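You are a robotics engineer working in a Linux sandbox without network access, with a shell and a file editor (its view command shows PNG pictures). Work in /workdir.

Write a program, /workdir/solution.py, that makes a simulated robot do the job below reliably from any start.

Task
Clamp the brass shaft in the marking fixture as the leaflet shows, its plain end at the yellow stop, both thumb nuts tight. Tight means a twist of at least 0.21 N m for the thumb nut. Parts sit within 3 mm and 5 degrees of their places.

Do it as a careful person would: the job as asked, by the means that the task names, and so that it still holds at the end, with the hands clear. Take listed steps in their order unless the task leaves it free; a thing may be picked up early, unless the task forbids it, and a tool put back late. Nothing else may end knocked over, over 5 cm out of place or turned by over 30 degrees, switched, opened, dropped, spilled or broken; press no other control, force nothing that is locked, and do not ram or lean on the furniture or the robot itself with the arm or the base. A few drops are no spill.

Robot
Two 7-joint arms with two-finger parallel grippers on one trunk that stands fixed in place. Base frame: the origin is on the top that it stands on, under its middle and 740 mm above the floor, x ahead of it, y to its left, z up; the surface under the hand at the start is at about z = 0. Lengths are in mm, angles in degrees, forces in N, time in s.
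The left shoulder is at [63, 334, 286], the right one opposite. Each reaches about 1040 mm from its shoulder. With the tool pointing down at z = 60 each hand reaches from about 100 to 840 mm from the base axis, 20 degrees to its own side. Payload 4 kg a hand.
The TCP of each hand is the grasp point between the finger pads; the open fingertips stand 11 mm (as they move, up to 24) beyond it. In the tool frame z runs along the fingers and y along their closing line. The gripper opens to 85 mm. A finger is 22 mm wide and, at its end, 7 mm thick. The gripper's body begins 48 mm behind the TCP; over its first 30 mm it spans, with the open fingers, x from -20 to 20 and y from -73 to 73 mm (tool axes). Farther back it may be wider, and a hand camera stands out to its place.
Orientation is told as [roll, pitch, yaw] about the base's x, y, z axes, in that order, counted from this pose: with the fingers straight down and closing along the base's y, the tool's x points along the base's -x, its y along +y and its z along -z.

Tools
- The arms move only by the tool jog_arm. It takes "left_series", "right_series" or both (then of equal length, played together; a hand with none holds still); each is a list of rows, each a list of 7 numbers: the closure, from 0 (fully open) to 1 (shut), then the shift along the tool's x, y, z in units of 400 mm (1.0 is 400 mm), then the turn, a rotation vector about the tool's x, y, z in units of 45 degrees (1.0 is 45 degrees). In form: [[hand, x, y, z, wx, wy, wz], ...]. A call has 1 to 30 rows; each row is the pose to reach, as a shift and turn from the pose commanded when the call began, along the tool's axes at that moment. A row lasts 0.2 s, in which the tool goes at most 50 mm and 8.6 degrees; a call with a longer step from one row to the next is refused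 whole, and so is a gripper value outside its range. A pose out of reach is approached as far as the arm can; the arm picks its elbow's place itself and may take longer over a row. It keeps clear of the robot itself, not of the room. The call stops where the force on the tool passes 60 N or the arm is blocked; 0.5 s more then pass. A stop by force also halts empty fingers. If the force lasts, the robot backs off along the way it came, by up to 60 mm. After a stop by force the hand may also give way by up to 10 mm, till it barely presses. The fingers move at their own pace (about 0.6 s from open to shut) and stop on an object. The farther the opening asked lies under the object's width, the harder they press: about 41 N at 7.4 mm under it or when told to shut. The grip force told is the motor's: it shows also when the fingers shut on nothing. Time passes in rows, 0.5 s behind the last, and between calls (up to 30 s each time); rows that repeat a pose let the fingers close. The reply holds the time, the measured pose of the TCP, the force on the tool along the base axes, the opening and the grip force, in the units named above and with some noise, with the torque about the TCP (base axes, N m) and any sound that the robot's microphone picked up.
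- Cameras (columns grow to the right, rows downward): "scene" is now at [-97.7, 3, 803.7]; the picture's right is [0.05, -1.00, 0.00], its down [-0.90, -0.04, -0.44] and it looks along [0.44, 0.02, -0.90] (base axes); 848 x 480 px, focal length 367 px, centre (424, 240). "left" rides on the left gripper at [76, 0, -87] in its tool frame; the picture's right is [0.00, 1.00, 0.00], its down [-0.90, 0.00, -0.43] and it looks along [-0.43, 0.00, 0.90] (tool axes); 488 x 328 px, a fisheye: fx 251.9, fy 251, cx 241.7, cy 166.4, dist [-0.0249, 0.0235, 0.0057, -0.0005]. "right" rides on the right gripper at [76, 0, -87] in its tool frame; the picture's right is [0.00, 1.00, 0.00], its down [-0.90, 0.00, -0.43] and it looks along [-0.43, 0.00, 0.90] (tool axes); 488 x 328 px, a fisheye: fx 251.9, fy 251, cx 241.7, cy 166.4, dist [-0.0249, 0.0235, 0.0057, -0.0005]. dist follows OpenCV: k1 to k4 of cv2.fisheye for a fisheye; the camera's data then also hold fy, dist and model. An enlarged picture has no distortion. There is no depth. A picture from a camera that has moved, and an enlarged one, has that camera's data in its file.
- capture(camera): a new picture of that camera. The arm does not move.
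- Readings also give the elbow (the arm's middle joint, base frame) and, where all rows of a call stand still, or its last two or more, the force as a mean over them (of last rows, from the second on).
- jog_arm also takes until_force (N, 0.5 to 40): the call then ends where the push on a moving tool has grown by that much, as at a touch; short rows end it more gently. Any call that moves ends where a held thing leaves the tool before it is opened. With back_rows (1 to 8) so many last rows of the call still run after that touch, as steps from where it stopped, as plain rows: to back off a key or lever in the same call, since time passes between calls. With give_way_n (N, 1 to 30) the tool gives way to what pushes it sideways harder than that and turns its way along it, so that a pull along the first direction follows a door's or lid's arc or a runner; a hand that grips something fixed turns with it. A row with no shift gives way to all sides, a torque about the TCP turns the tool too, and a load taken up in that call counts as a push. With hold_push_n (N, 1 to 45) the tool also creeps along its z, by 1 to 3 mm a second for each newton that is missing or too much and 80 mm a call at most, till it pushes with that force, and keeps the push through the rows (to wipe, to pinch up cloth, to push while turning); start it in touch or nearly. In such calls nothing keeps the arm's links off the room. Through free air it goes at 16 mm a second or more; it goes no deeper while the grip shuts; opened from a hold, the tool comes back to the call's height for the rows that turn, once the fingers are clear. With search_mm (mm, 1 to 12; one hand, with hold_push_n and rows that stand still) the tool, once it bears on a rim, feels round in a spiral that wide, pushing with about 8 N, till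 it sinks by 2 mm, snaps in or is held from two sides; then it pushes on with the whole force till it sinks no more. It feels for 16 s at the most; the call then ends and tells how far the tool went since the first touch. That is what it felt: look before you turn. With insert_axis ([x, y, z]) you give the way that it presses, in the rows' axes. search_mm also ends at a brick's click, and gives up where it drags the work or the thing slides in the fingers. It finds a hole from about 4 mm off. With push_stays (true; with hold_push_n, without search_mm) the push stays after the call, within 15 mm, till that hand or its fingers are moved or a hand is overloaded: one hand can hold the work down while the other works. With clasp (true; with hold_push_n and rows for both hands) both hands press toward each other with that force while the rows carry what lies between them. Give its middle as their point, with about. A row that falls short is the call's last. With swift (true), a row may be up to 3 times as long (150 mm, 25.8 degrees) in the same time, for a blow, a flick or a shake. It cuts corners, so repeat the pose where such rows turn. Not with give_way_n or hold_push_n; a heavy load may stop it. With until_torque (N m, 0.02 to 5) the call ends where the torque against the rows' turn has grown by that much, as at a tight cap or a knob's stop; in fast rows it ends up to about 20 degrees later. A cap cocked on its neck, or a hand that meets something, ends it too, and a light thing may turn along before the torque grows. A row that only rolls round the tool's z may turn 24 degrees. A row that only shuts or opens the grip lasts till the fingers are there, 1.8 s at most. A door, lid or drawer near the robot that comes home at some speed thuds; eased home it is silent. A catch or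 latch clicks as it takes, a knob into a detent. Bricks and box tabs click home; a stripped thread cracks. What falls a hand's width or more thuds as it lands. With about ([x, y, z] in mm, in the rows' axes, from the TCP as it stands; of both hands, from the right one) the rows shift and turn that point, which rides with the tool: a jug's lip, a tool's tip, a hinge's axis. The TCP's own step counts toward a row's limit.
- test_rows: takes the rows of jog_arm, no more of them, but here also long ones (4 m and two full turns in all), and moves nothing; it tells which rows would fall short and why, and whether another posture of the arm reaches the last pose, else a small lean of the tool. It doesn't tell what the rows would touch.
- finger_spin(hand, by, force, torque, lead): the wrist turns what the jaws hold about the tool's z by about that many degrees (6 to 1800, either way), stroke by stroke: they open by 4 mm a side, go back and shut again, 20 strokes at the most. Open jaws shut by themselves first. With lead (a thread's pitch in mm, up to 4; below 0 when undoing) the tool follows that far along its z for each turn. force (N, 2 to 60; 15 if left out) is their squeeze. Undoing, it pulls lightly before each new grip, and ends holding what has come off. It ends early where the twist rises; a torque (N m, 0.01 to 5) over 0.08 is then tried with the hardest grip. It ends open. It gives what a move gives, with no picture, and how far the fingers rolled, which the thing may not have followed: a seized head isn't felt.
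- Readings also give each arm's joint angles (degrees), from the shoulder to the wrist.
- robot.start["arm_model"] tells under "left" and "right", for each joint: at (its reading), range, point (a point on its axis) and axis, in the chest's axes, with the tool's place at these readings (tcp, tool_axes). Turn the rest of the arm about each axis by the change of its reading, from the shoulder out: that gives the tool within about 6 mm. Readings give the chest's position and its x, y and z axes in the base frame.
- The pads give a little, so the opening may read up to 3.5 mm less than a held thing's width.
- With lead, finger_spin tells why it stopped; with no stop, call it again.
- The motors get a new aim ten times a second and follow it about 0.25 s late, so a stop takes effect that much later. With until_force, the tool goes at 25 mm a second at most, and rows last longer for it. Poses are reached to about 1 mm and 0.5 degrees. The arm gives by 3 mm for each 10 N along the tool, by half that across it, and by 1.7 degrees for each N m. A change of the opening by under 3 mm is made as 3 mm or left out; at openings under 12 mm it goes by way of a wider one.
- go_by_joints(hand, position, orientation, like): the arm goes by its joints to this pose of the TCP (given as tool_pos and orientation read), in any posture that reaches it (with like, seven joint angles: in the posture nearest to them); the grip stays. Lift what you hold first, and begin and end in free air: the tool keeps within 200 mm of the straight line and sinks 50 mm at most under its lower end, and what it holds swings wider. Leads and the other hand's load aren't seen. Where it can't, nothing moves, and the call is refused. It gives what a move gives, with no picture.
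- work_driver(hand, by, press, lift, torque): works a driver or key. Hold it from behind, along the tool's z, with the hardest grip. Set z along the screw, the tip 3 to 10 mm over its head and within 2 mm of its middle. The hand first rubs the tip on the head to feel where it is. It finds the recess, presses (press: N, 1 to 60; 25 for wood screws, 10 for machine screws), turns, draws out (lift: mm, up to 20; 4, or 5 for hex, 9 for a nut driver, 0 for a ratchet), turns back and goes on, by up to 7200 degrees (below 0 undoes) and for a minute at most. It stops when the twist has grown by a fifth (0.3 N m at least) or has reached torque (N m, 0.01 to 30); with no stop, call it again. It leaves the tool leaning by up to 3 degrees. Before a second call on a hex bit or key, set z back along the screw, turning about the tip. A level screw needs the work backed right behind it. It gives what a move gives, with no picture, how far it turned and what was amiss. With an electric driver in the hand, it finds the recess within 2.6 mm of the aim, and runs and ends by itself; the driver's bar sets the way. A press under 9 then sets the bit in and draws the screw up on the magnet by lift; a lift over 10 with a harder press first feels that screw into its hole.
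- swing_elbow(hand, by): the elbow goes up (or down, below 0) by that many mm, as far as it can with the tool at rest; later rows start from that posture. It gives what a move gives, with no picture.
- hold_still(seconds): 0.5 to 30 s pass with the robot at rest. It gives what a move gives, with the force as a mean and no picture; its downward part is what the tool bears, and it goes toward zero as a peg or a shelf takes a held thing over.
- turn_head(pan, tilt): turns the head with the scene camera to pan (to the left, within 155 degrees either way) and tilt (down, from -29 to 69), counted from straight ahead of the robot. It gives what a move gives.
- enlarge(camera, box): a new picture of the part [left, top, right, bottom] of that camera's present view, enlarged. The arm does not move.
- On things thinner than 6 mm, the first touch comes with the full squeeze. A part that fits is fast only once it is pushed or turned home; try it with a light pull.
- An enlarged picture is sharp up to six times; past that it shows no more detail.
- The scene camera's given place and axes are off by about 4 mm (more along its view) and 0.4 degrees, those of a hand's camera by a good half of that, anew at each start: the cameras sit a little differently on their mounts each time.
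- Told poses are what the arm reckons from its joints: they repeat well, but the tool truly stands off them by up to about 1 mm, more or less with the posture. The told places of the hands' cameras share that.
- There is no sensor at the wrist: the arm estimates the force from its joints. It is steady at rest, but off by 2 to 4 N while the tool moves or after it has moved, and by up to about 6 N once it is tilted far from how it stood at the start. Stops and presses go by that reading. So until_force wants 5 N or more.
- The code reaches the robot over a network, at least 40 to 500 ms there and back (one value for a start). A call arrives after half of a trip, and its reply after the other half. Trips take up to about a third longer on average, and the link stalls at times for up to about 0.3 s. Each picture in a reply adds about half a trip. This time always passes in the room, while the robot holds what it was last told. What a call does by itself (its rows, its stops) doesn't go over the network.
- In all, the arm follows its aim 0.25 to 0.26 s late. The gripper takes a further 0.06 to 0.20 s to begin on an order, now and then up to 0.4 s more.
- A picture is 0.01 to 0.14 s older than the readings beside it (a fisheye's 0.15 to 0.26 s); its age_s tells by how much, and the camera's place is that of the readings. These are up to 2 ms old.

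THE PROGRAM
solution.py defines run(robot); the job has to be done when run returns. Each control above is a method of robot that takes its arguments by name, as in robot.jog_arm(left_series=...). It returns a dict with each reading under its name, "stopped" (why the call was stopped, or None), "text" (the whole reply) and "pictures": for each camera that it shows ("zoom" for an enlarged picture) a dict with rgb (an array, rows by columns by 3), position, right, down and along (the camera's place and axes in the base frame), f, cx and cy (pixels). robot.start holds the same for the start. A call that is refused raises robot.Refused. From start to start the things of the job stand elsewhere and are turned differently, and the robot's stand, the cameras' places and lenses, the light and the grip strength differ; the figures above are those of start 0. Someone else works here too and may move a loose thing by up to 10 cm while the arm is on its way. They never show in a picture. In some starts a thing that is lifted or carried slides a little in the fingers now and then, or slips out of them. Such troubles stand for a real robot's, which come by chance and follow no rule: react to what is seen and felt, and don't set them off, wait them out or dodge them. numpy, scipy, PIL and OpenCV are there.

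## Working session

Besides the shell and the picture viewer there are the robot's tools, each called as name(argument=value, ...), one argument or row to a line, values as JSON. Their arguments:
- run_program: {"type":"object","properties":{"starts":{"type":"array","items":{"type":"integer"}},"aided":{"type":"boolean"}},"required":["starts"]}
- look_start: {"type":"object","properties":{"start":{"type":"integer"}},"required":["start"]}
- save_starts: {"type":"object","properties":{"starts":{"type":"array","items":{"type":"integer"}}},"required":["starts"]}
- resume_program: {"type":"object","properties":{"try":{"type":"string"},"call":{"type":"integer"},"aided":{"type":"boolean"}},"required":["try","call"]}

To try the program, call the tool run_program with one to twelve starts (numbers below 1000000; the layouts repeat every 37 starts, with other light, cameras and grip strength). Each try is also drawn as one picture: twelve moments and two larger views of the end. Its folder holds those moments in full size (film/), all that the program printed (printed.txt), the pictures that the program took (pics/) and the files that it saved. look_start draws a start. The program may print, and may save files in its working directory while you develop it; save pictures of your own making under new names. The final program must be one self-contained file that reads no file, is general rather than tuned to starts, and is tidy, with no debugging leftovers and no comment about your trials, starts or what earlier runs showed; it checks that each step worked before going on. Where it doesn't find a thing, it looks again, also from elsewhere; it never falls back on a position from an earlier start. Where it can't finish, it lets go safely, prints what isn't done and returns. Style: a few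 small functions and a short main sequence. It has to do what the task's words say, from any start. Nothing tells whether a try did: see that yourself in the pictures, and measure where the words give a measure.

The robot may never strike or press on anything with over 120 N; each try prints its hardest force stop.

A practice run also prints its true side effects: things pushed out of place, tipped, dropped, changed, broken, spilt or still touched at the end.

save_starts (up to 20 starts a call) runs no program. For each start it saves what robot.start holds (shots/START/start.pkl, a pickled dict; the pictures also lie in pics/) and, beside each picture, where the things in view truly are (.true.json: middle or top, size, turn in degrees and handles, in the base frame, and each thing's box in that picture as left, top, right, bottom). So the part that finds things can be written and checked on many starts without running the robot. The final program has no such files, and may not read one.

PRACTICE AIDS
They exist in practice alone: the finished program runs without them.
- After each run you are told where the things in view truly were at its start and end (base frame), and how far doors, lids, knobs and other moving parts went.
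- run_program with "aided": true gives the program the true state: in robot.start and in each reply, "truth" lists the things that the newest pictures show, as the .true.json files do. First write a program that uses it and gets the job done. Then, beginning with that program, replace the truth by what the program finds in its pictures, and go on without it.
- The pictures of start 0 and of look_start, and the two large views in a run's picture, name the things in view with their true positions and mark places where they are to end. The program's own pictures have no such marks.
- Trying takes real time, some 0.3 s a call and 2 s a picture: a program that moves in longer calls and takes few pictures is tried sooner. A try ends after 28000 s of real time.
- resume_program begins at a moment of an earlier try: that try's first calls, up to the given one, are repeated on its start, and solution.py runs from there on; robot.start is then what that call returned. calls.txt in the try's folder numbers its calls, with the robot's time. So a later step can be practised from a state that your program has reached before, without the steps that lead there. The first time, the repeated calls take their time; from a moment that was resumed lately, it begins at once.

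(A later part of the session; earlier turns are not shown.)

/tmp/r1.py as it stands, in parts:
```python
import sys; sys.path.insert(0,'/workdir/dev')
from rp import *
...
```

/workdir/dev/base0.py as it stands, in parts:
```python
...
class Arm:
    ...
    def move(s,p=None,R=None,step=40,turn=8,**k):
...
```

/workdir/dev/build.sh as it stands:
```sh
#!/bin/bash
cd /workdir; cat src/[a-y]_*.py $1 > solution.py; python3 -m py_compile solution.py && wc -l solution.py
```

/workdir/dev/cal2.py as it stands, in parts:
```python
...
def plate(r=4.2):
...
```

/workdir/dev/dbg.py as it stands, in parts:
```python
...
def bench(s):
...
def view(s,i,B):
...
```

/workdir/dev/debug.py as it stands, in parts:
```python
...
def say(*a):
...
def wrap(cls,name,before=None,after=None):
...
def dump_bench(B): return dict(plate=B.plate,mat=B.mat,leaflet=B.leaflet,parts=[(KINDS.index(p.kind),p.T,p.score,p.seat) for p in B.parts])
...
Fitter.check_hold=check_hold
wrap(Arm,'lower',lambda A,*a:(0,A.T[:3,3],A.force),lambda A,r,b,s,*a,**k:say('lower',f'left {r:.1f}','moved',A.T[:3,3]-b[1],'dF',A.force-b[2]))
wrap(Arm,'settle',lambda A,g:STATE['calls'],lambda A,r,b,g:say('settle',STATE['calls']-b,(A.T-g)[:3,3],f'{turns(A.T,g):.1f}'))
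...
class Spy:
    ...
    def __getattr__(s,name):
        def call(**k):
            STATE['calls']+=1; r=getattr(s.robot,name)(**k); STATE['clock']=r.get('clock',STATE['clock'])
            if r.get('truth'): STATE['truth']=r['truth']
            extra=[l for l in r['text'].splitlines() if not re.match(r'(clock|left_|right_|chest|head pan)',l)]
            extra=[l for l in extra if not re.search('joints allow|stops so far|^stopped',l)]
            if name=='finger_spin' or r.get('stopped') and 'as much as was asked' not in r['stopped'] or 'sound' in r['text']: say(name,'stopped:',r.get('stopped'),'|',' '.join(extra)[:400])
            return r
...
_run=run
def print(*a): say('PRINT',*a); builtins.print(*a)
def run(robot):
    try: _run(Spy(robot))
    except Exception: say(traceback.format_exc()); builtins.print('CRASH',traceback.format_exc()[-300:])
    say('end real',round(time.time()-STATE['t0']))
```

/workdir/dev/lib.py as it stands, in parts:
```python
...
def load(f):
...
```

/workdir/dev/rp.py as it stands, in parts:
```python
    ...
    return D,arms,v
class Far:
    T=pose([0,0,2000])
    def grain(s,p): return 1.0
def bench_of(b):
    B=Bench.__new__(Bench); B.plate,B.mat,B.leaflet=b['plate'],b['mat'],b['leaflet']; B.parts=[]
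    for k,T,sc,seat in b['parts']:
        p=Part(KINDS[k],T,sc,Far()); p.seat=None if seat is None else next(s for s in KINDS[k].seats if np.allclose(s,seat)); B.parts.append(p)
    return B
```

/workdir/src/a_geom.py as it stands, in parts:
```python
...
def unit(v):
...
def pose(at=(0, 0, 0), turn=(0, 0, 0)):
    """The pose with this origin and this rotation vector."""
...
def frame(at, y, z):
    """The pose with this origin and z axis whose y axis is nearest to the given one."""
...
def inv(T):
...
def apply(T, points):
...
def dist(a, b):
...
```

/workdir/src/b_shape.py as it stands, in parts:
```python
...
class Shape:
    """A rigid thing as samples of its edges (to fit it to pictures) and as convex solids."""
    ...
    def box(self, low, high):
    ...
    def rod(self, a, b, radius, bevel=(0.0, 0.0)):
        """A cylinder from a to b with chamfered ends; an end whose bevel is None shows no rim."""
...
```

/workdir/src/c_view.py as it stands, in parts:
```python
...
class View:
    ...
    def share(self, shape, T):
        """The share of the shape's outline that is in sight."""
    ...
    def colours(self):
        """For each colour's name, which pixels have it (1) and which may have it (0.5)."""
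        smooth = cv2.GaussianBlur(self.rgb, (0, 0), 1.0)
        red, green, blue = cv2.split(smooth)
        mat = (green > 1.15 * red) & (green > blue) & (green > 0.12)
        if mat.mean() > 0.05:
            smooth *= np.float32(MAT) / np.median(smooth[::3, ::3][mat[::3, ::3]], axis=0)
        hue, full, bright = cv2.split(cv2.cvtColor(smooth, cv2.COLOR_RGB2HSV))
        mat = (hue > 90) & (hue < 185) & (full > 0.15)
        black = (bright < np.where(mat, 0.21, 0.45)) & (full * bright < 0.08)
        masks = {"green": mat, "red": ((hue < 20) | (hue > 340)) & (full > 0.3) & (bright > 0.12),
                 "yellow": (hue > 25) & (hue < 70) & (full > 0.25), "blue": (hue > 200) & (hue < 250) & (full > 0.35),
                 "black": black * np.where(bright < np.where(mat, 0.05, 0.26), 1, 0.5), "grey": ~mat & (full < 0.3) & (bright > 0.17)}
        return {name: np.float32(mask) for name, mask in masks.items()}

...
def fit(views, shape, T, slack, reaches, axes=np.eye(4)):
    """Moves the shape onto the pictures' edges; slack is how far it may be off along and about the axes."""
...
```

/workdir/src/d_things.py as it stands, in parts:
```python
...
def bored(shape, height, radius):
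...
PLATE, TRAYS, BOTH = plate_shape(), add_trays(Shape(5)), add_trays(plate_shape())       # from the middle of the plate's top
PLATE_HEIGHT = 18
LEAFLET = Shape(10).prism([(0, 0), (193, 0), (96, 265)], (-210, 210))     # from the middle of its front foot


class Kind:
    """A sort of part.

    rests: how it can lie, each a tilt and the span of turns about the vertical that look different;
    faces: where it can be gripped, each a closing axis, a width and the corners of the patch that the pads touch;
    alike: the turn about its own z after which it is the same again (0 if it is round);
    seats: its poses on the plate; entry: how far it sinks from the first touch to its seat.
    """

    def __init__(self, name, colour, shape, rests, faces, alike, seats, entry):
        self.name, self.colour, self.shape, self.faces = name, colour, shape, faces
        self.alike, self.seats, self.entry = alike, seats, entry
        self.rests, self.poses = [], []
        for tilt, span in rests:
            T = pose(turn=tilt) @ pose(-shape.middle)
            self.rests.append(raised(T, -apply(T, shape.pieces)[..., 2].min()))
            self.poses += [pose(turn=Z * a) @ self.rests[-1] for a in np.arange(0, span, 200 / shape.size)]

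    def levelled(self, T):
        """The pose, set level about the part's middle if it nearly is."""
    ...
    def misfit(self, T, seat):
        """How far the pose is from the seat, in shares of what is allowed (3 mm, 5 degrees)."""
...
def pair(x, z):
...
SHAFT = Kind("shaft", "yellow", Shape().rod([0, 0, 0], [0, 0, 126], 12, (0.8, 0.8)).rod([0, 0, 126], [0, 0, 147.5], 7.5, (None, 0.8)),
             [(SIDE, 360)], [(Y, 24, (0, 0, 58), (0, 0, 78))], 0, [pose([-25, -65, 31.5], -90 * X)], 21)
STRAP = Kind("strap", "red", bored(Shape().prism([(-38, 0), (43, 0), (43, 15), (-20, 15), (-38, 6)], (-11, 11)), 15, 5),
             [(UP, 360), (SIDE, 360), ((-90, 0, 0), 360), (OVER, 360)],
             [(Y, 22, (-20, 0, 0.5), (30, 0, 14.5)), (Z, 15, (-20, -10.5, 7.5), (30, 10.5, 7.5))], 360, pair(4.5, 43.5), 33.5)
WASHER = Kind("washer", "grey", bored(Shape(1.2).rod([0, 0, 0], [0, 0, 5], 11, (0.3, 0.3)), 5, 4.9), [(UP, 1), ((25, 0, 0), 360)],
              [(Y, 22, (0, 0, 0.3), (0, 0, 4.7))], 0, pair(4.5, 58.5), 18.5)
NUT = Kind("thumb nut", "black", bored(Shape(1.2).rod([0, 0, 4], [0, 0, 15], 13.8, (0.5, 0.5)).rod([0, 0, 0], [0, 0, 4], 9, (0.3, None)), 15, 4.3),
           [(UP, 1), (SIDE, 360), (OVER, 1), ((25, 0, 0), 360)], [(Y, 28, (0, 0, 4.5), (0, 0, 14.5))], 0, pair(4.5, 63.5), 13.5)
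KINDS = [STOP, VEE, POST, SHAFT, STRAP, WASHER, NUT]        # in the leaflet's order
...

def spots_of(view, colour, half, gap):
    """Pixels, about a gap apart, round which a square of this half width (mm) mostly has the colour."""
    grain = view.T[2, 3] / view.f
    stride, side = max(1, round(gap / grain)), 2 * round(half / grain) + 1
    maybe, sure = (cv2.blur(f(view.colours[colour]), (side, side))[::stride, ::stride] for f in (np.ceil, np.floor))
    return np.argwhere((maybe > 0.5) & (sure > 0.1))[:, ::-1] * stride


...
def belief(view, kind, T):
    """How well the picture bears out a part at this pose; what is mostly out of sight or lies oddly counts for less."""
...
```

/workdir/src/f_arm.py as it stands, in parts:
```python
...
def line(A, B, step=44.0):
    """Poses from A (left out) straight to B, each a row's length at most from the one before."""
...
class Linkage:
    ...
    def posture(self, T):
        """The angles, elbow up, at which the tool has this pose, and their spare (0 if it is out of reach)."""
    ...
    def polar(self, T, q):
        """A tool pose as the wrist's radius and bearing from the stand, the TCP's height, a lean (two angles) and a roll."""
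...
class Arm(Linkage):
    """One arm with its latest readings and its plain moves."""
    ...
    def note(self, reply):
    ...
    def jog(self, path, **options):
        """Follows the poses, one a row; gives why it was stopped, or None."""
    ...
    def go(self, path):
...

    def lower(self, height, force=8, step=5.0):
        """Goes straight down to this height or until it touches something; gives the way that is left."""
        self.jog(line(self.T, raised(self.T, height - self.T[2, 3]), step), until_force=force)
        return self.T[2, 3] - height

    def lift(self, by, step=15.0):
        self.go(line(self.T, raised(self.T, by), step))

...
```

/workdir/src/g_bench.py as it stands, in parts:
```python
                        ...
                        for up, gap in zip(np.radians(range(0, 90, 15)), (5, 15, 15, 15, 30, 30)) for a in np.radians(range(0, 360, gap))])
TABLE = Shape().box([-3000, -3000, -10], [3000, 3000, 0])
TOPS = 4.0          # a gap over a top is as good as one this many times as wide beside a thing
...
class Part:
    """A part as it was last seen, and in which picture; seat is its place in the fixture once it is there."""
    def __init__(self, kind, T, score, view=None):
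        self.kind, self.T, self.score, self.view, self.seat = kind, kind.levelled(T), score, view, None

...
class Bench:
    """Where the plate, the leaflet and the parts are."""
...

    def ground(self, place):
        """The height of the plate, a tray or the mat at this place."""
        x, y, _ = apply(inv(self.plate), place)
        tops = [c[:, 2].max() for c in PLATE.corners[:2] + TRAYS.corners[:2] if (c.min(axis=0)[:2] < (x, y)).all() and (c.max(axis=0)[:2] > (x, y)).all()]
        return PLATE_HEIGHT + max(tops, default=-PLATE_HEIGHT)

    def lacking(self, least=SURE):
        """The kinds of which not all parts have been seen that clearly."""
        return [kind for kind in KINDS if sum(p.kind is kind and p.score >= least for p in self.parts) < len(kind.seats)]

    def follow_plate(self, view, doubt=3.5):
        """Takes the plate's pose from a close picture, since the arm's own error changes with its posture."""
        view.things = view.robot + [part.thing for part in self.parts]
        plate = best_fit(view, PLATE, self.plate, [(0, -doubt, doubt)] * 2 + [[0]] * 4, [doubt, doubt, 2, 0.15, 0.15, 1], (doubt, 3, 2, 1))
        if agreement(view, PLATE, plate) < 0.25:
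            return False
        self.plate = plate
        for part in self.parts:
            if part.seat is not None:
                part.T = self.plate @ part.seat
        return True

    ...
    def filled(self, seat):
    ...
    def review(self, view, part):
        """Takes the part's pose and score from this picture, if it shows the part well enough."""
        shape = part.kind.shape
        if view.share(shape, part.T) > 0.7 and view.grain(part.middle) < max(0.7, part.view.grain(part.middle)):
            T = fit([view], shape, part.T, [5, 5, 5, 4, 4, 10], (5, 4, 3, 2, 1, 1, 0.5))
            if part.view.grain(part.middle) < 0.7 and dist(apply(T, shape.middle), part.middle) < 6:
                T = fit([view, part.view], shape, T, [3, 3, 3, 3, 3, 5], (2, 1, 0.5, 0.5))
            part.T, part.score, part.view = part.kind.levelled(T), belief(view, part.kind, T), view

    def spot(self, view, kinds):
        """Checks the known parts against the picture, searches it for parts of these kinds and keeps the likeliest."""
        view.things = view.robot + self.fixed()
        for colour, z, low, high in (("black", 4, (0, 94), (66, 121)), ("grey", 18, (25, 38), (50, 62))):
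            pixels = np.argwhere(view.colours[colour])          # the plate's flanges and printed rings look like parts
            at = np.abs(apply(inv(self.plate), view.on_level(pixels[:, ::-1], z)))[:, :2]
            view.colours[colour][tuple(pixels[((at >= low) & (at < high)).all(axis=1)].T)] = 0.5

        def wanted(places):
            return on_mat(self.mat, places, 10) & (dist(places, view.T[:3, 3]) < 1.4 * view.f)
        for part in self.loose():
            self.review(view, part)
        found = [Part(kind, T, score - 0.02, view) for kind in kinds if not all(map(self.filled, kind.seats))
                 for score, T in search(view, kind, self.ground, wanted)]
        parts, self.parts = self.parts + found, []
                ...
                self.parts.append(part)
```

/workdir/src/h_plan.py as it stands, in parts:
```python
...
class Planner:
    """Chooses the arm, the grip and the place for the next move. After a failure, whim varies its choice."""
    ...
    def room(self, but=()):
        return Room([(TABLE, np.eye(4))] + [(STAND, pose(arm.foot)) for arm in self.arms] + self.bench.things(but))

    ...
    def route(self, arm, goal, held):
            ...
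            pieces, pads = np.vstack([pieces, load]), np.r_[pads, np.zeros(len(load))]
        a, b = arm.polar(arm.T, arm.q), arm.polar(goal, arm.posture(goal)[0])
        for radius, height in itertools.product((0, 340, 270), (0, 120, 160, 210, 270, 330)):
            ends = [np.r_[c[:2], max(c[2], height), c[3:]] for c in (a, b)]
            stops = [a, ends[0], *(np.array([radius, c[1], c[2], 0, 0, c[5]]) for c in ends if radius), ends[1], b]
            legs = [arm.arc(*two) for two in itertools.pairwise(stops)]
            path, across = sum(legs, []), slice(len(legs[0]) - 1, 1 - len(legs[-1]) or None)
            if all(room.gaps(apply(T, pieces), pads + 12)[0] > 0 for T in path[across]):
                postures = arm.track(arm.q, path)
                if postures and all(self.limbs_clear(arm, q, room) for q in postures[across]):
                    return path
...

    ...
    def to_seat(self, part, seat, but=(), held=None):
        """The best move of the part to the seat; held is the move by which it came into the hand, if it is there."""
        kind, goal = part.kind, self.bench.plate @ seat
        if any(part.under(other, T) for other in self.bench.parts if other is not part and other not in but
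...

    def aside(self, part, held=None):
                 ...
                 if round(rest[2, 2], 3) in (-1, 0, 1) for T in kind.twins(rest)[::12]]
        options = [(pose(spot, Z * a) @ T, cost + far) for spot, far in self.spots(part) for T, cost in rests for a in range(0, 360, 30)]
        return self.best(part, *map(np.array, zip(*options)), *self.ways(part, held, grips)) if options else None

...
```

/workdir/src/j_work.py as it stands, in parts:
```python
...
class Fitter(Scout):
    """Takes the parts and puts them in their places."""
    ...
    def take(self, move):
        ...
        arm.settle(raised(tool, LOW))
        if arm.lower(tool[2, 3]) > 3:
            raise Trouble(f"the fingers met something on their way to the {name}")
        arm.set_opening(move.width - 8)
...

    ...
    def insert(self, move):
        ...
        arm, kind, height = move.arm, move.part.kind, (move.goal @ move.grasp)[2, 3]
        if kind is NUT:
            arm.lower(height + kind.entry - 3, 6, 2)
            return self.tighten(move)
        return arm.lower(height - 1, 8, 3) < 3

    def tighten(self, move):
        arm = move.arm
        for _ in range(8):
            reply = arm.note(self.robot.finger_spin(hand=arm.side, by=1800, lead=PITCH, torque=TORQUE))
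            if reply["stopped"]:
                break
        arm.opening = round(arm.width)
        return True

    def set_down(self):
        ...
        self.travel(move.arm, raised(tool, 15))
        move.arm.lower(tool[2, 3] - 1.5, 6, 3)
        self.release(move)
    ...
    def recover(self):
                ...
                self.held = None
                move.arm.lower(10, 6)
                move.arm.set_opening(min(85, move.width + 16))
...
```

```bash
cd /workdir && cat > dev/sub.py <<'E'
import glob
def path(f):
    if f.startswith('/'): return f
    return '/workdir/'+f if '/' in f else glob.glob(f'/workdir/src/{f}_*.py')[0]
def sub(f,a,b):
    f=path(f); s=open(f).read(); assert s.count(a)==1,(f,a,s.count(a)); open(f,'w').write(s.replace(a,b))
def between(f,a,b,new):
    """replace from the start of a up to (not including) b"""
    f=path(f); s=open(f).read(); assert s.count(a)==1,(f,a,s.count(a)); i=s.index(a); j=s.index(b,i+len(a)) if b else len(s); open(f,'w').write(s[:i]+new+s[j:])
E
dev/py - <<'E'
from sub import *
sub('d', '''bored(Shape(1.2).rod([0, 0, 4], [0, 0, 15], 13.8, (0.5, 0.5)).rod([0, 0, 0], [0, 0, 4], 9, (0.3, None)), 15, 4.3),''',
 '''bored(Shape(1.2).rod([0, 0, 4], [0, 0, 15], 14.3, (1, 1)).rod([0, 0, 0], [0, 0, 4], 9, (0.3, None)), 15, 5),''')
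sub('d','''[(Y, 28, (0, 0, 4.5), (0, 0, 14.5))], 0, pair(4.5, 63.5), 13.5)''','''[(Y, 27, (0, 0, 4.5), (0, 0, 14.5))], 0, pair(4.5, 63.5), 13.5, flips=[X])''')
sub('d','''0, pair(4.5, 58.5), 18.5)''','''0, pair(4.5, 58.5), 13.5, offset=5 * Z)''')
sub('d','''360, pair(4.5, 43.5), 33.5)''','''360, pair(4.5, 43.5), 33.5,
             flips=[X, Y, Z])''')
sub('d','''[pose([-25, -65, 31.5], -90 * X)], 21)''','''[pose([-25, -65, 31.5], -90 * X)], 21, offset=4.5 * Y)''')
between('d','''    seats: its poses on the plate; entry''','''        self.rests, self.poses''','''    seats: its poses on the plate; offset: from a seat to where the hand is to bring it;
    entry: how far it sinks from the first touch to there; flips: axes about which half a turn makes it look much the same.
    """

    def __init__(self, name, colour, shape, rests, faces, alike, seats, entry, offset=0 * Z, flips=()):
        self.name, self.colour, self.shape, self.faces = name, colour, shape, faces
        self.alike, self.seats, self.entry, self.offset = alike, seats, entry, offset
        self.flips = [np.eye(4)] + [pose(shape.middle, 180 * axis) @ pose(-shape.middle) for axis in flips]
''')
sub('d','''PLATE_HEIGHT = 18
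''','''PLATE_HEIGHT = 18
FLOORS = np.array([(c.min(axis=0), c.max(axis=0)) for c in PLATE.corners[:2] + TRAYS.corners[:2]])
''')
sub('c','''"red": ((hue < 20) | (hue > 340)) & (full > 0.3) & (bright > 0.12),''','''"red": ((hue < 20) | (hue > 340)) * (bright > 0.12) * np.select([full > 0.3, full > 0.12], [1, 0.5]),''')
sub('g','''TABLE = Shape().box([-3000, -3000, -10], [3000, 3000, 0])''','''TABLE = Shape().box([-3000, -3000, -30], [3000, 3000, -PLATE_HEIGHT])''')
sub('h','''(TABLE, np.eye(4))''','''(TABLE, self.bench.plate)''')
between('g','''    def ground(self, place):''','''    def lacking''','''    def ground(self, places):
        """The height of the plate, a tray or the mat at these places."""
        at = apply(inv(self.plate), places)[..., None, :2]
        inside = ((at > FLOORS[:, 0, :2]) & (at < FLOORS[:, 1, :2])).all(axis=-1)
        return self.plate[2, 3] + np.where(inside, FLOORS[:, 1, 2], -PLATE_HEIGHT).max(axis=-1)

    def rested(self, view, kind, T):
        """The pose, moved along the line of sight into a seat or onto the ground if it is nearly there."""
        T = kind.levelled(T)
        corners, sight = apply(T, kind.shape.pieces), T[:3, 3] - view.T[:3, 3]
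        gaps = [(T - seat)[2, 3] for seat in self.plate @ kind.seats if kind.misfit(T, seat) < 2.5]
        gap = gaps[0] if gaps else (corners[..., 2] - self.ground(corners)).min()
        return pose(-sight * gap / sight[2]) @ T if abs(gap) < 5 else T

''')
sub('g','''[doubt, doubt, 2, 0.15, 0.15, 1]''','''[doubt, doubt, doubt / 6, 0.1, 0.1, 1]''')
sub('g','''        self.plate = plate
''','''        self.plate = frame(plate[:3, 3], plate[:3, 1], Z)
''')
between('g','''        shape = part.kind.shape
        if view.share(shape, part.T) > 0.7''','''    def spot''','''        kind, shape = part.kind, part.kind.shape
        if view.share(shape, part.T) > 0.6 and view.grain(part.middle) < max(0.7, part.view.grain(part.middle)):
            fits = [fit([view], shape, part.T @ flip, [5, 5, 5, 4, 4, 10], (5, 4, 3, 2, 1, 1, 0.5)) for flip in kind.flips]
            T = max(fits, key=lambda T: belief(view, kind, T))
            if dist(view.T[:2, 3], part.view.T[:2, 3]) < 30 and dist(apply(T, shape.middle), part.middle) < 6:
                T = fit([view, part.view], shape, T, [3, 3, 3, 3, 3, 5], (2, 1, 0.5, 0.5))
            part.T, part.score, part.view = self.rested(view, kind, T), belief(view, kind, T), view

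''')
sub('g','''Part(kind, T, score - 0.02, view)''','''Part(kind, self.rested(view, kind, T), score - 0.02, view)''')
sub('g','''kind, kind.levelled(T), score, view, None''','''kind, T, score, view, None''')
sub('h','''kind, goal = part.kind, self.bench.plate @ seat''','''kind, goal = part.kind, self.bench.plate @ pose(part.kind.offset) @ seat''')
sub('h','''(pose(spot, Z * a) @ T, cost + far)''','''(pose(spot + Z * self.bench.ground(spot), Z * a) @ T, cost + far)''')
between('h','''            path, across = sum(legs, [])''','''                postures = arm.track''','''            path, across = sum(legs, []), slice(len(legs[0]) - 1, 1 - len(legs[-1]) or None)
            if all(room.gaps(np.hstack([apply(A, pieces), apply(B, pieces)]) - 6 * Z, pads + margin(A, B))[0] > 0
                   for A, B in itertools.pairwise(path[across])):
''')
sub('h','''        a, b = arm.polar(arm.T, arm.q), arm.polar(goal, arm.posture(goal)[0])
''','''        a, b = arm.polar(arm.T, arm.q), arm.polar(goal, arm.posture(goal)[0])

        def margin(*tools):
            return min(10, *(dist(T[:2, 3], end[:2, 3]) / 6 - 1 for T in tools for end in (arm.T, goal)))
''')
between('f','''    def lower(self, height, force=8''','''    def lift''','''    def touch(self, way, step):
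        """Goes this way, in steps of this length, until it touches something; gives how far it fell short."""
        goal = pose(way) @ self.T
        self.jog(line(self.T, goal, step), until_force=6)
        return (goal - self.T)[:3, 3] @ unit(way)

    def lower(self, height, step=2.0):
        return self.touch(Z * (height - self.T[2, 3]), step)

    def feel(self):
        """Feels round for the hole on whose rim the held thing bears, and pushes it in."""
        self.jog([self.T] * 2, hold_push_n=8, search_mm=4, insert_axis=(-self.T[2, :3]).tolist())

''')
sub('j','''        if arm.lower(tool[2, 3]) > 3:
''','''        arm.lower(tool[2, 3] + 6, 5)
        if arm.T[2, 3] < tool[2, 3] + 8:
            arm.lower(tool[2, 3] - 3 * (move.part.kind is WASHER))      # a washer is so thin that the tips must feel for the ground
        if arm.T[2, 3] > tool[2, 3] + 3:
''')
between('j','''        if kind is NUT:
            arm.lower''','''    def tighten''','''        if kind is NUT:
            arm.lower(height + kind.entry - 3)
            return self.tighten(move)
        if kind is SHAFT and arm.lower(height + 7) < 2:
            way = self.bench.plate[:3, :3] @ kind.offset
            if arm.touch(-2.2 * way, 1) < 1:
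                return False
            arm.go([pose(0.8 * unit(way)) @ arm.T])
        if arm.lower(height - 2) > 6 and kind is not SHAFT:
            arm.feel()
        return arm.T[2, 3] - height < 4

''')
sub('j','''move.arm.lower(tool[2, 3] - 1.5, 6, 3)''','''move.arm.lower(tool[2, 3] - 3)''')
sub('j','''move.arm.lower(10, 6)''','''move.arm.lower(10, 4)''')
# debug wrapper: state dumps and resume
sub('dev/debug.py','''wrap(Arm,'lower',lambda A,*a:(0,A.T[:3,3],A.force),lambda A,r,b,s,*a,**k:say('lower',f'left {r:.1f}','moved',A.T[:3,3]-b[1],'dF',A.force-b[2]))''',
'''wrap(Arm,'touch',lambda A,*a:(0,A.T[:3,3],A.force),lambda A,r,b,s,*a,**k:say('touch',f'left {r:.1f}','moved',A.T[:3,3]-b[1],'dF',A.force-b[2]) if r>1 or a[0]<3 else 0)
wrap(Arm,'feel',lambda A:A.T[:3,3],lambda A,r,b:say('FEEL moved',A.T[:3,3]-b))''')
sub('dev/debug.py','''if name=='finger_spin' or''','''if name=='finger_spin' or 'search_mm' in k or''')
sub('dev/debug.py','''def run(robot):
    try: _run(Spy(robot))''','''class Far:
    T=pose([0,0,2000])
    def grain(s,p): return 1.0
_fill=fill
def fill(J,kind,seat,*a):
    if J.bench.filled(seat): return
    start={k:v for k,v in J.robot.start.items()}
    pickle.dump(dict(start=start,bench=dump_bench(J.bench),arms=[(a.mount,a.opening) for a in J.arms]),open(f"state_c{STATE['calls']}.pkl",'wb'))
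    say('FILL',kind.name); _fill(J,kind,seat,*a)
def resumed(J,robot):
    S=pickle.load(open(RESUME,'rb')); now=robot.start; robot.start=S['start']; J.robot=robot; J.held=None; J.arms=Arm(robot,'left'),Arm(robot,'right'); STATE['job']=J
    for a,(m,o) in zip(J.arms,S['arms']): a.mount,a.opening=m,o; a.note(now)
    B=J.bench=Bench.__new__(Bench); b=S['bench']; B.plate,B.mat,B.leaflet,B.parts=b['plate'],b['mat'],b['leaflet'],[]
    for k,T,sc,seat in b['parts']:
        p=Part(KINDS[k],T,sc,Far()); p.seat=None if seat is None else next(s for s in KINDS[k].seats if np.allclose(s,seat)); B.parts.append(p)
    J.planner=Planner(B,J.arms); STATE['calls']=int(RESUME.split('_c')[-1][:-4]); pickle.dump({k:v for k,v in robot.start.items() if k!='pictures'},open('start.pkl','wb'))
    J.measure_plate=lambda:0; J.survey=lambda:delattr(J,'survey')
RESUME=globals().get('RESUME')
if RESUME: Fitter.__init__=resumed
def run(robot):
    try: _run(Spy(robot))''')
E
cat > dev/res <<'E'
#!/bin/bash
# res rundir call [extra.py] : build for a resumed run
echo "RESUME='/workdir/runs/$1/state_c$2.pkl'" > /tmp/resume.py; /workdir/dev/build.sh "src/z_main.py /tmp/resume.py dev/debug.py $3"
E
chmod +x dev/res; dev/build.sh "src/z_main.py dev/debug.py"; sed -i 's/^def why.*/def why(P,arm,goal):\n    print(len(P.route(arm,goal,None))); return/' /tmp/r1.py; dev/py /tmp/r1.py
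```

```text
1508 solution.py
left 4.384902195005036 strap(170.5 -292.3 6.1 T3 s0.98)
42
```

run_program(
  starts=[0,7,15,22],
  aided=true,
)

```text
start 0: the program ran to its end; ended at 694 s after 365 calls; force stops 0; side effects: none; picture: runs/018_start0/film.png
truly, at the start (base frame, mm): end stop middle [171.0, 252.0, 26.0], turned -96.0 degrees; turned brass shaft middle [422.0, -191.0, 13.0], turned -11.0 degrees; vee block middle [440.0, 423.0, 21.0], turned -107.0 degrees; heel post middle [401.0, 84.0, 27.0], turned 159.0 degrees; clamp strap middle [172.0, -291.0, 8.0], turned 52.0 degrees; thick washer middle [308.0, -83.0, 9.0], turned -80.0 degrees; vee block middle [127.0, 182.0, 21.0], turned -139.0 degrees; heel post middle [459.0, 216.0, 27.0], turned 153.0 degrees; clamp strap middle [434.0, 17.0, 8.0], turned -33.0 degrees; thick washer middle [265.0, -119.0, 9.0], turned -88.0 degrees; thumb nut middle [317.0, -190.0, 14.0], turned 104.0 degrees; thumb nut middle [304.0, -300.0, 8.0], turned -134.0 degrees; leaflet middle [601.0, 118.0, 133.0], turned -93.0 degrees
truly, at the end (base frame, mm): end stop middle [280.0, 19.0, 33.0], turned -90.0 degrees; turned brass shaft middle [280.0, 102.0, 49.0], turned -90.0 degrees; vee block middle [280.0, 145.0, 28.0], turned -90.0 degrees; heel post middle [343.0, 45.0, 34.0], turned 129.0 degrees; clamp strap middle [172.0, -291.0, 8.0], turned 52.0 degrees; thick washer middle [308.0, -83.0, 9.0], turned -80.0 degrees; vee block middle [280.0, 45.0, 28.0], turned 90.0 degrees; heel post middle [343.0, 145.0, 34.0], turned 138.0 degrees; clamp strap middle [434.0, 17.0, 8.0], turned -33.0 degrees; thick washer middle [265.0, -119.0, 9.0], turned -88.0 degrees; thumb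 nut middle [317.0, -190.0, 14.0], turned 104.0 degrees; thumb nut middle [304.0, -300.0, 8.0], turned -134.0 degrees; leaflet middle [601.0, 118.0, 133.0], turned -93.0 degrees
Trying again: the left arm did not arrive (stopped in row 14 (left hand): the held thing left the tool; the commanded pose is now the measured one).
Trying again: no way was found to bring the shaft to its place.
Trying again: no way was found to bring the shaft to its place.
Trying again: no way was found to bring the shaft to its place.
Trying again: no way was found to bring the shaft to its place.
Trying again: no way was found to bring the shaft to its place.
Trying again: no way was found to bring the shaft to its place.
CRASH solution.py", line 1494, in fill
    say('FILL',kind.name); _fill(J,kind,seat,*a)
                           ~~~~~^^^^^^^^^^^^^^^^
  File "solution.py", line 1402, in fill
    raise Trouble(f"the {kind.name} could not be put in its place")
<run_path>.Trouble: the shaft could not be put in its place

start 7: the program ran to its end; ended at 360 s after 166 calls; force stops 0; side effects: none; picture: runs/018_start7/film.png
truly, at the start (base frame, mm): end stop middle [160.0, -227.0, 26.0], turned -73.0 degrees; turned brass shaft middle [359.0, -438.0, 18.0], turned 23.0 degrees; vee block middle [439.0, 8.0, 21.0], turned 160.0 degrees; heel post middle [141.0, 151.0, 27.0], turned -172.0 degrees; clamp strap middle [461.0, -538.0, 8.0], turned -95.0 degrees; thick washer middle [270.0, -371.0, 9.0], turned -86.0 degrees; vee block middle [416.0, -131.0, 21.0], turned -104.0 degrees; heel post middle [203.0, -3.0, 27.0], turned -117.0 degrees; clamp strap middle [395.0, -611.0, 8.0], turned 49.0 degrees; thick washer middle [255.0, -452.0, 13.0],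 turned -83.0 degrees; thumb nut middle [274.0, -521.0, 14.0], turned -172.0 degrees; thumb nut middle [242.0, -588.0, 8.0], turned -7.0 degrees; leaflet middle [594.0, -215.0, 133.0], turned -93.0 degrees
truly, at the end (base frame, mm): end stop middle [504.0, 180.0, 10.0], turned 179.0 degrees; turned brass shaft middle [359.0, -438.0, 18.0], turned 23.0 degrees; vee block middle [439.0, 8.0, 21.0], turned 160.0 degrees; heel post middle [141.0, 151.0, 27.0], turned -172.0 degrees; clamp strap middle [461.0, -538.0, 8.0], turned -95.0 degrees; thick washer middle [270.0, -371.0, 9.0], turned -86.0 degrees; vee block middle [416.0, -131.0, 21.0], turned -104.0 degrees; heel post middle [203.0, -3.0, 27.0], turned -117.0 degrees; clamp strap middle [395.0, -611.0, 8.0], turned 49.0 degrees; thick washer middle [255.0, -452.0, 13.0], turned -83.0 degrees; thumb nut middle [274.0, -521.0, 14.0], turned -172.0 degrees; thumb nut middle [242.0, -588.0, 8.0], turned -7.0 degrees
Trying again: the left arm found no clear path.
Trying again: the left arm found no clear path.
Trying again: the left arm found no clear path.
Trying again: the left arm found no clear path.
Trying again: the left arm found no clear path.
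CRASH ution.py", line 1494, in fill
    say('FILL',kind.name); _fill(J,kind,seat,*a)
                           ~~~~~^^^^^^^^^^^^^^^^
  File "solution.py", line 1402, in fill
    raise Trouble(f"the {kind.name} could not be put in its place")
<run_path>.Trouble: the end stop could not be put in its place

start 15: the program ran to its end; ended at 395 s after 256 calls; force stops 0; side effects: none; picture: runs/018_start15/film.png
truly, at the start (base frame, mm): end stop middle [126.0, 7.0, 26.0], turned -165.0 degrees; turned brass shaft middle [275.0, -213.0, 23.0], turned -90.0 degrees; vee block middle [372.0, 339.0, 21.0], turned -154.0 degrees; heel post middle [122.0, 89.0, 27.0], turned 93.0 degrees; clamp strap middle [369.0, -155.0, 8.0], turned -5.0 degrees; thick washer middle [214.0, -149.0, 9.0], turned -94.0 degrees; vee block middle [16.0, 211.0, 21.0], turned 70.0 degrees; heel post middle [169.0, -90.0, 27.0], turned 111.0 degrees; clamp strap middle [447.0, -242.0, 8.0], turned -110.0 degrees; thick washer middle [205.0, -187.0, 18.0], turned -90.0 degrees; thumb nut middle [123.0, -217.0, 8.0], turned -150.0 degrees; thumb nut middle [141.0, -300.0, 8.0], turned -172.0 degrees; leaflet middle [508.0, 75.0, 133.0], turned -91.0 degrees
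truly, at the end (base frame, mm): end stop middle [230.0, -30.0, 33.0], turned 90.0 degrees; turned brass shaft middle [275.0, -213.0, 23.0], turned -90.0 degrees; vee block middle [230.0, -5.0, 28.0], turned -90.0 degrees; heel post middle [122.0, 89.0, 27.0], turned 93.0 degrees; clamp strap middle [369.0, -155.0, 8.0], turned -5.0 degrees; thick washer middle [214.0, -149.0, 9.0], turned -94.0 degrees; vee block middle [230.0, 95.0, 28.0], turned -91.0 degrees; heel post middle [293.0, -5.0, 34.0], turned 81.0 degrees; clamp strap middle [447.0, -242.0, 8.0], turned -110.0 degrees; thick washer middle [205.0, -187.0, 18.0], turned -90.0 degrees; thumb nut middle [123.0, -217.0, 8.0], turned -150.0 degrees; thumb nut middle [141.0, -300.0, 8.0], turned -172.0 degrees; leaflet middle [508.0, 75.0, 133.0], turned -91.0 degrees
Trying again: the right arm found no clear path.
Trying again: the right arm found no clear path.
Trying again: the right arm found no clear path.
Trying again: the right arm found no clear path.
Trying again: the right arm found no clear path.
Trying again: the right arm found no clear path.
Trying again: no way was found to bring the heel post to its place.
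Trying again: no way was found to bring the heel post to its place.
Trying again: no way was found to bring the heel post to its place.
Trying again: no way was found to bring the heel post to its place.
Trying again: no way was found to bring the heel post to its place.
Trying again: no way was found to bring the heel post to its place.
Trying again: no way was found to bring the heel post to its place.
CRASH tion.py", line 1494, in fill
    say('FILL',kind.name); _fill(J,kind,seat,*a)
                           ~~~~~^^^^^^^^^^^^^^^^
  File "solution.py", line 1402, in fill
    raise Trouble(f"the {kind.name} could not be put in its place")
<run_path>.Trouble: the heel post could not be put in its place

start 22: the program ran to its end; ended at 581 s after 310 calls; force stops 0; side effects: none; picture: runs/018_start22/film.png
truly, at the start (base frame, mm): end stop middle [176.0, 37.0, 26.0], turned -43.0 degrees; turned brass shaft middle [326.0, -223.0, 22.0], turned 95.0 degrees; vee block middle [158.0, 232.0, 21.0], turned -3.0 degrees; heel post middle [425.0, 60.0, 27.0], turned 138.0 degrees; clamp strap middle [386.0, -297.0, 8.0], turned -3.0 degrees; thick washer middle [284.0, -79.0, 9.0], turned -65.0 degrees; vee block middle [414.0, 3.0, 21.0], turned -153.0 degrees; heel post middle [432.0, 249.0, 27.0], turned 157.0 degrees; clamp strap middle [532.0, -209.0, 8.0], turned -60.0 degrees; thick washer middle [259.0, -153.0, 13.0], turned -88.0 degrees; thumb nut middle [170.0, -114.0, 8.0], turned 103.0 degrees; thumb nut middle [205.0, -281.0, 8.0], turned -127.0 degrees; leaflet middle [603.0, 93.0, 133.0], turned -87.0 degrees
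truly, at the end (base frame, mm): end stop middle [280.0, 19.0, 33.0], turned -90.0 degrees; turned brass shaft middle [280.0, 103.0, 49.0], turned -90.0 degrees; vee block middle [280.0, 45.0, 28.0], turned 90.0 degrees; heel post middle [343.0, 145.0, 34.0], turned 137.0 degrees; clamp strap middle [386.0, -297.0, 8.0], turned -3.0 degrees; thick washer middle [284.0, -79.0, 9.0], turned -65.0 degrees; vee block middle [280.0, 145.0, 28.0], turned -90.0 degrees; heel post middle [343.0, 45.0, 34.0], turned 127.0 degrees; clamp strap middle [532.0, -209.0, 8.0], turned -60.0 degrees; thick washer middle [259.0, -153.0, 13.0], turned -88.0 degrees; thumb nut middle [170.0, -114.0, 8.0], turned 103.0 degrees; thumb nut middle [205.0, -281.0, 8.0], turned -127.0 degrees; leaflet middle [603.0, 93.0, 133.0], turned -87.0 degrees
Trying again: no way was found to bring the shaft to its place.
Trying again: no way was found to bring the shaft to its place.
Trying again: no way was found to bring the shaft to its place.
Trying again: no way was found to bring the shaft to its place.
Trying again: no way was found to bring the shaft to its place.
Trying again: no way was found to bring the shaft to its place.
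CRASH solution.py", line 1494, in fill
    say('FILL',kind.name); _fill(J,kind,seat,*a)
                           ~~~~~^^^^^^^^^^^^^^^^
  File "solution.py", line 1402, in fill
    raise Trouble(f"the {kind.name} could not be put in its place")
<run_path>.Trouble: the shaft could not be put in its place
```

```bash
cd /workdir; dev/lg 018_start0 'FILL shaft' 22 210; echo; dev/lg 018_start22 'FILL shaft' 22 210; echo; dev/lg 018_start7 'FILL' 24 200; echo;  dev/lg 018_start15 'no clear' 0; grep -B2 -A1 'no way' runs/018_start15/log.txt | head -8 | cut -c1-250
```

```text
c307 FILL shaft
c307 plan shaft(418.4 -191.7 14.0 T90 s0.72) seat left w24 c1.5 L0/0 TRUE[ 3.6 0.7 -1. ]T1
c311 v049_spot shaft(420.3 -192.4 14.2 T89 s0.77) nut(316.2 -191.3 14.5 T0 s0.71) washer(307.5 -84.0 9.5 T0 s0.70)
c311 plan shaft(420.3 -192.4 14.2 T89 s0.77) seat left w24 c1.1 L1/0 TRUE[ 1.7 1.4 -1.2]T1
c316 v050_spot shaft(420.1 -192.2 14.3 T90 s0.82) nut(315.9 -191.1 14.5 T0 s0.55) lack ['thumb nut']
c316 plan shaft(420.1 -192.2 14.3 T90 s0.82) seat left w24 c1.1 L0/0 TRUE[ 1.9 1.2 -1.3]T1
c323 touch left 0.4 moved [-0.7 0. -4.5] dF [-0.9 0.6 1. ]
c327 v051_hold slip (0.1 0.8 -0.1 | 0 -0.9 -0.1) a0.76 w24.0 shaft(420.3 -193.5 59.1 T89 s0.82) seat left w24 c1.9 L1/1 TRUE[ 0.7 0.5 -1.1]T1
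c327 took w 24.0
c330 v052_hold slip (2.4 0.8 0.7 | 0 -1.2 0.1) a0.79 w24.0 plate (-0.6 -1.8 0 | 0 0 -0.1) shaft(277.4 107.4 105.5 T89 s0.82) seat left w24 c0.4 L2/2 TRUE[ 1.6 1.6 -1.5]T0
c333 v053_hold slip (-0.2 0.1 -0.1 | 0 0.2 -0.1) a0.78 w24.0 plate (0 -0.1 0 | 0 0 0) shaft(277.3 107.2 75.5 T90 s0.82) seat left w24 c0.4 L2/2 TRUE[ 2.7 0.8 -1.5]T2
c334 touch left 0 moved [ 0.2 0.3 -18. ] dF [-1.6 0.7 -0.7]
c335 touch left 3.3 moved [-0.4 -6.6 -0.4] dF [ 0.6 2.6 -0.5]
c337 touch left 3.0 moved [ 0.5 0.4 -5.6] dF [ 0.7 -1. -0.8]
c341 v054_spot shaft(277.7 105.2 47.8 T92 s0.74) lack ['thumb nut']
c341 confirm shaft(277.7 105.2 47.8 T92 s0.74) loose (0.0 -0.4 -2.1 | -0.1 2.1 0.1) TRUE[ 2.3 -3.2 1.2]T0
c341 PRINT Trying again: no way was found to bring the shaft to its place.
c345 PRINT Trying again: no way was found to bring the shaft to its place.
c349 PRINT Trying again: no way was found to bring the shaft to its place.
c353 PRINT Trying again: no way was found to bring the shaft to its place.
c357 PRINT Trying again: no way was found to bring the shaft to its place.
c361 PRINT Trying again: no way was found to bring the shaft to its place.
c365 Traceback (most recent call last):

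c232 FILL shaft
c232 plan shaft(325.5 -224.0 16.9 T94 s0.77) seat right w24 c4.2 L4/0 TRUE[0.5 1. 5.1]T5
c238 v040_spot strap(385.1 -296.7 9.8 T2 s0.88) shaft(324.7 -224.8 23.1 T97 s0.76) washer(257.2 -154.1 14.3 T26 s0.61)
c238 plan shaft(324.7 -224.8 23.1 T97 s0.76) seat right w24 c1.7 L0/8 TRUE[ 1.3 1.8 -1.1]T5
c243 v041_spot strap(385.1 -296.6 9.6 T2 s0.93) shaft(324.4 -220.4 18.9 T96 s0.73) lack ['washer']
c243 plan shaft(324.4 -220.4 18.9 T96 s0.73) seat right w24 c7.4 L22/23 TRUE[ 1.6 -2.6 3.1]T5
c248 v042_spot washer(259.4 -151.5 14.5 T27 s0.87) shaft(327.3 -222.1 16.0 T93 s0.73) nut(204.6 -282.8 8.9 T180 s0.60) lack ['washer']
c248 plan shaft(327.3 -222.1 16.0 T93 s0.73) seat right w24 c4.8 L3/0 TRUE[-1.3 -0.9 6. ]T5
c253 v043_spot shaft(324.7 -223.7 22.1 T93 s0.66) lack ['washer']
c253 plan shaft(324.7 -223.7 22.1 T93 s0.66) seat right w24 c2.5 L4/8 TRUE[ 1.3 0.7 -0.1]T5
c260 touch left 0.5 moved [ 0.4 0.4 -5.7] dF [-0.8 -0.6 -0.5]
c264 v044_hold slip (-0.8 0.1 -0.4 | 0.1 -1.6 0.3) a0.76 w24.2 shaft(323.9 -223.9 67.0 T95 s0.66) seat right w24 c1.9 L9/9 TRUE[ 1.1 -0.1 -0. ]T5
c264 took w 24.2
c268 v045_hold slip (0.2 0 0.1 | -0.1 1.1 -0.1) a0.61 w24.2 plate (-0.1 1.6 -0.1 | 0 0 0) shaft(280.5 108.7 105.7 T89 s0.66) seat right w24 c0.4 L8/8 TRUE[-0.5 0.3 0.3]T1
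c271 v046_hold slip (1.9 0 0.6 | -0.1 -1.5 0) a0.69 w24.2 plate (-0.4 -0.2 -0.3 | 0 0 0) shaft(280.8 111.9 76.1 T92 s0.66) seat right w24 c0.5 L9/9 TRUE[-0.8 -1.9 -0.1]T1
c274 v047_hold slip (-0.2 0.4 -0.4 | 0 -0.2 0) a0.69 w24.2 plate (0.2 -0.2 0 | 0 0 0) shaft(280.9 109.7 75.4 T90 s0.66) seat right w24 c0.4 L10/10 TRUE[-0.9 -1.7 -0.4]T1
c279 touch left 0 moved [ -0.2 0.5 -17.7] dF [-0.6 -0.2 0.9]
c280 touch left 2.2 moved [-0.4 -7.7 0.8] dF [ 0.5 5.3 -1.3]
c282 touch left 1.7 moved [ 0.3 1. -8. ] dF [-1. -0.9 3.9]
c286 v048_spot shaft(281.0 104.8 46.0 T93 s0.60) lack ['washer']
c286 confirm shaft(281.0 104.8 46.0 T93 s0.60) loose (-0.2 -0.2 -4.5 | -0.3 -3.3 0.4) TRUE[-1. -1.8 3. ]T0
c286 PRINT Trying again: no way was found to bring the shaft to its place.
c290 PRINT Trying again: no way was found to bring the shaft to its place.

c39 FILL end stop
c39 plan stop(159.6 -224.7 23.4 T0 s0.95) seat left w40 c2.2 L8/8 TRUE[ 0.4 -2.3 2.6]T0
c46 v005_spot stop(157.8 -227.6 23.4 T0 s0.92)
c46 plan stop(157.8 -227.6 23.4 T0 s0.92) seat left w40 c1.9 L8/8 TRUE[2.2 0.6 2.6]T0
c51 v006_spot stop(157.7 -226.8 23.4 T0 s0.90)
c51 plan stop(157.7 -226.8 23.4 T0 s0.90) seat left w40 c1.9 L8/8 TRUE[ 2.3 -0.2 2.6]T0
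c55 touch left 0.6 moved [-0.4 -0.5 -4.7] dF [0.1 0.9 0.5]
c59 v007_hold slip (1.2 0.2 -3.0 | 0.1 0.4 -0.2) a0.56 w39.9 stop(158.2 -228.1 71.0 T0 s0.90) seat left w40 c3.0 L8/8 TRUE[-0.2 0.1 -1. ]T0
c59 took w 39.9
c62 v008_hold slip (2.7 0.9 -2.8 | -0.2 -5.6 -0.1) a0.60 w39.9 plate (0.4 -3.2 0.1 | 0 0 0) stop(278.3 -280.0 77.5 T6 s0.90) ASIDE left w40 c1.5 L2/2 TRUE[ 0.7 3. -3.5]T1
c65 v009_hold slip (1.6 0.5 -2.5 | 0.5 -3.8 0.2) a0.65 w39.9 stop(481.0 137.1 55.6 T4 s0.90) ASIDE left w40 c1.5 L2/2 TRUE[ 1. 4.9 -5.6]T5
c67 touch left 11.2 moved [ 0.3 0.3 -7.5] dF [-0.8 -0.3 1.6]
c71 v010_spot lack ['end stop']
c71 confirm stop(482.0 141.0 23.5 T0 s0.06) loose (-2.0 -1.0 0 | 0 0 0.4) TRUE[ -0. 31. -13.5]T90
c80 v011_spot strap(461.1 -538.1 5.7 T0 s0.99) post(203.0 -3.9 25.0 T0 s0.84) block(416.2 -131.1 18.5 T0 s0.83) washer(270.1 -371.1 6.7 T0 s0.83) shaft(359.5 -439.1 14.2 T87 s0.81) strap(393.7 -611.0 
c82 v012_spot 
c84 v013_spot strap(398.5 -610.7 5.7 T0 s0.88)
c84 plan stop(480.9 172.3 8.2 T90 s0.71) ASIDE left w40 c5.6 L53/38 TRUE[ 1.1 -0.3 1.8]T90
c88 v014_spot stop(481.1 169.6 8.2 T90 s0.81) washer(294.6 -81.6 8.6 T22 s0.69)
c88 plan stop(481.1 169.6 8.2 T90 s0.81) ASIDE left w40 c5.2 L53/38 TRUE[0.9 2.4 1.8]T90
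c93 v015_spot stop(481.5 165.7 8.2 T90 s0.79) block(437.7 -2.3 18.5 T0 s0.58) lack ['vee block']
c93 plan stop(481.5 165.7 8.2 T90 s0.79) ASIDE left w40 c5.2 L53/38 TRUE[0.5 6.3 1.8]T90
c100 touch left 0.4 moved [ 0. 0.3 -5.7] dF [ 0.1 -0.3 0.2]
c104 v016_hold slip (3.5 -0.1 -3.0 | 0 8.4 0) a0.84 w39.9 stop(481.3 170.2 51.9 T82 s0.79) ASIDE left w40 c5.2 L61/29 TRUE[-0.3 1.8 3.1]T90
c104 took w 39.9

c112 PRINT Trying again: the right arm found no clear path.
[360s c228] confirm post(291.0 -3.7 35.8 T0 s0.81) SEATED (-0.2 0.0 0.1 | 0.0 0.0 150.5) TRUE[ 2.  -1.3 -1.8]T0
[360s c228] FILL heel post
[360s c228] PRINT Trying again: no way was found to bring the heel post to its place.
[366s c232] PRINT Trying again: no way was found to bring the heel post to its place.
[370s c236] PRINT Trying again: no way was found to bring the heel post to its place.
[375s c240] PRINT Trying again: no way was found to bring the heel post to its place.
[380s c244] PRINT Trying again: no way was found to bring the heel post to its place.
[385s c248] PRINT Trying again: no way was found to bring the heel post to its place.
```

```bash
cd /workdir && grep -h '\] plate' runs/018_*/log.txt; dev/py dev/montage.py /tmp/m.png 4 0.7 runs/018_start0/v05[034]_*.jpg runs/018_start22/v04[138]_*.jpg runs/018_start7/v00[6-9]_*.jpg  runs/018_start7/v010_*.jpg runs/018_start7/v015_*.jpg
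```

```text
[44s c24] plate (302.7 93.9 18.6 | -0.0 0.0 -0.0)
[38s c24] plate (255.8 46.9 20.1 | 0.0 0.0 0.0)
[50s c25] plate (306.4 94.4 19.9 | 0.0 0.0 0.2)
[46s c23] plate (304.1 -202.2 16.2 | 0.0 0.0 0.0)
```

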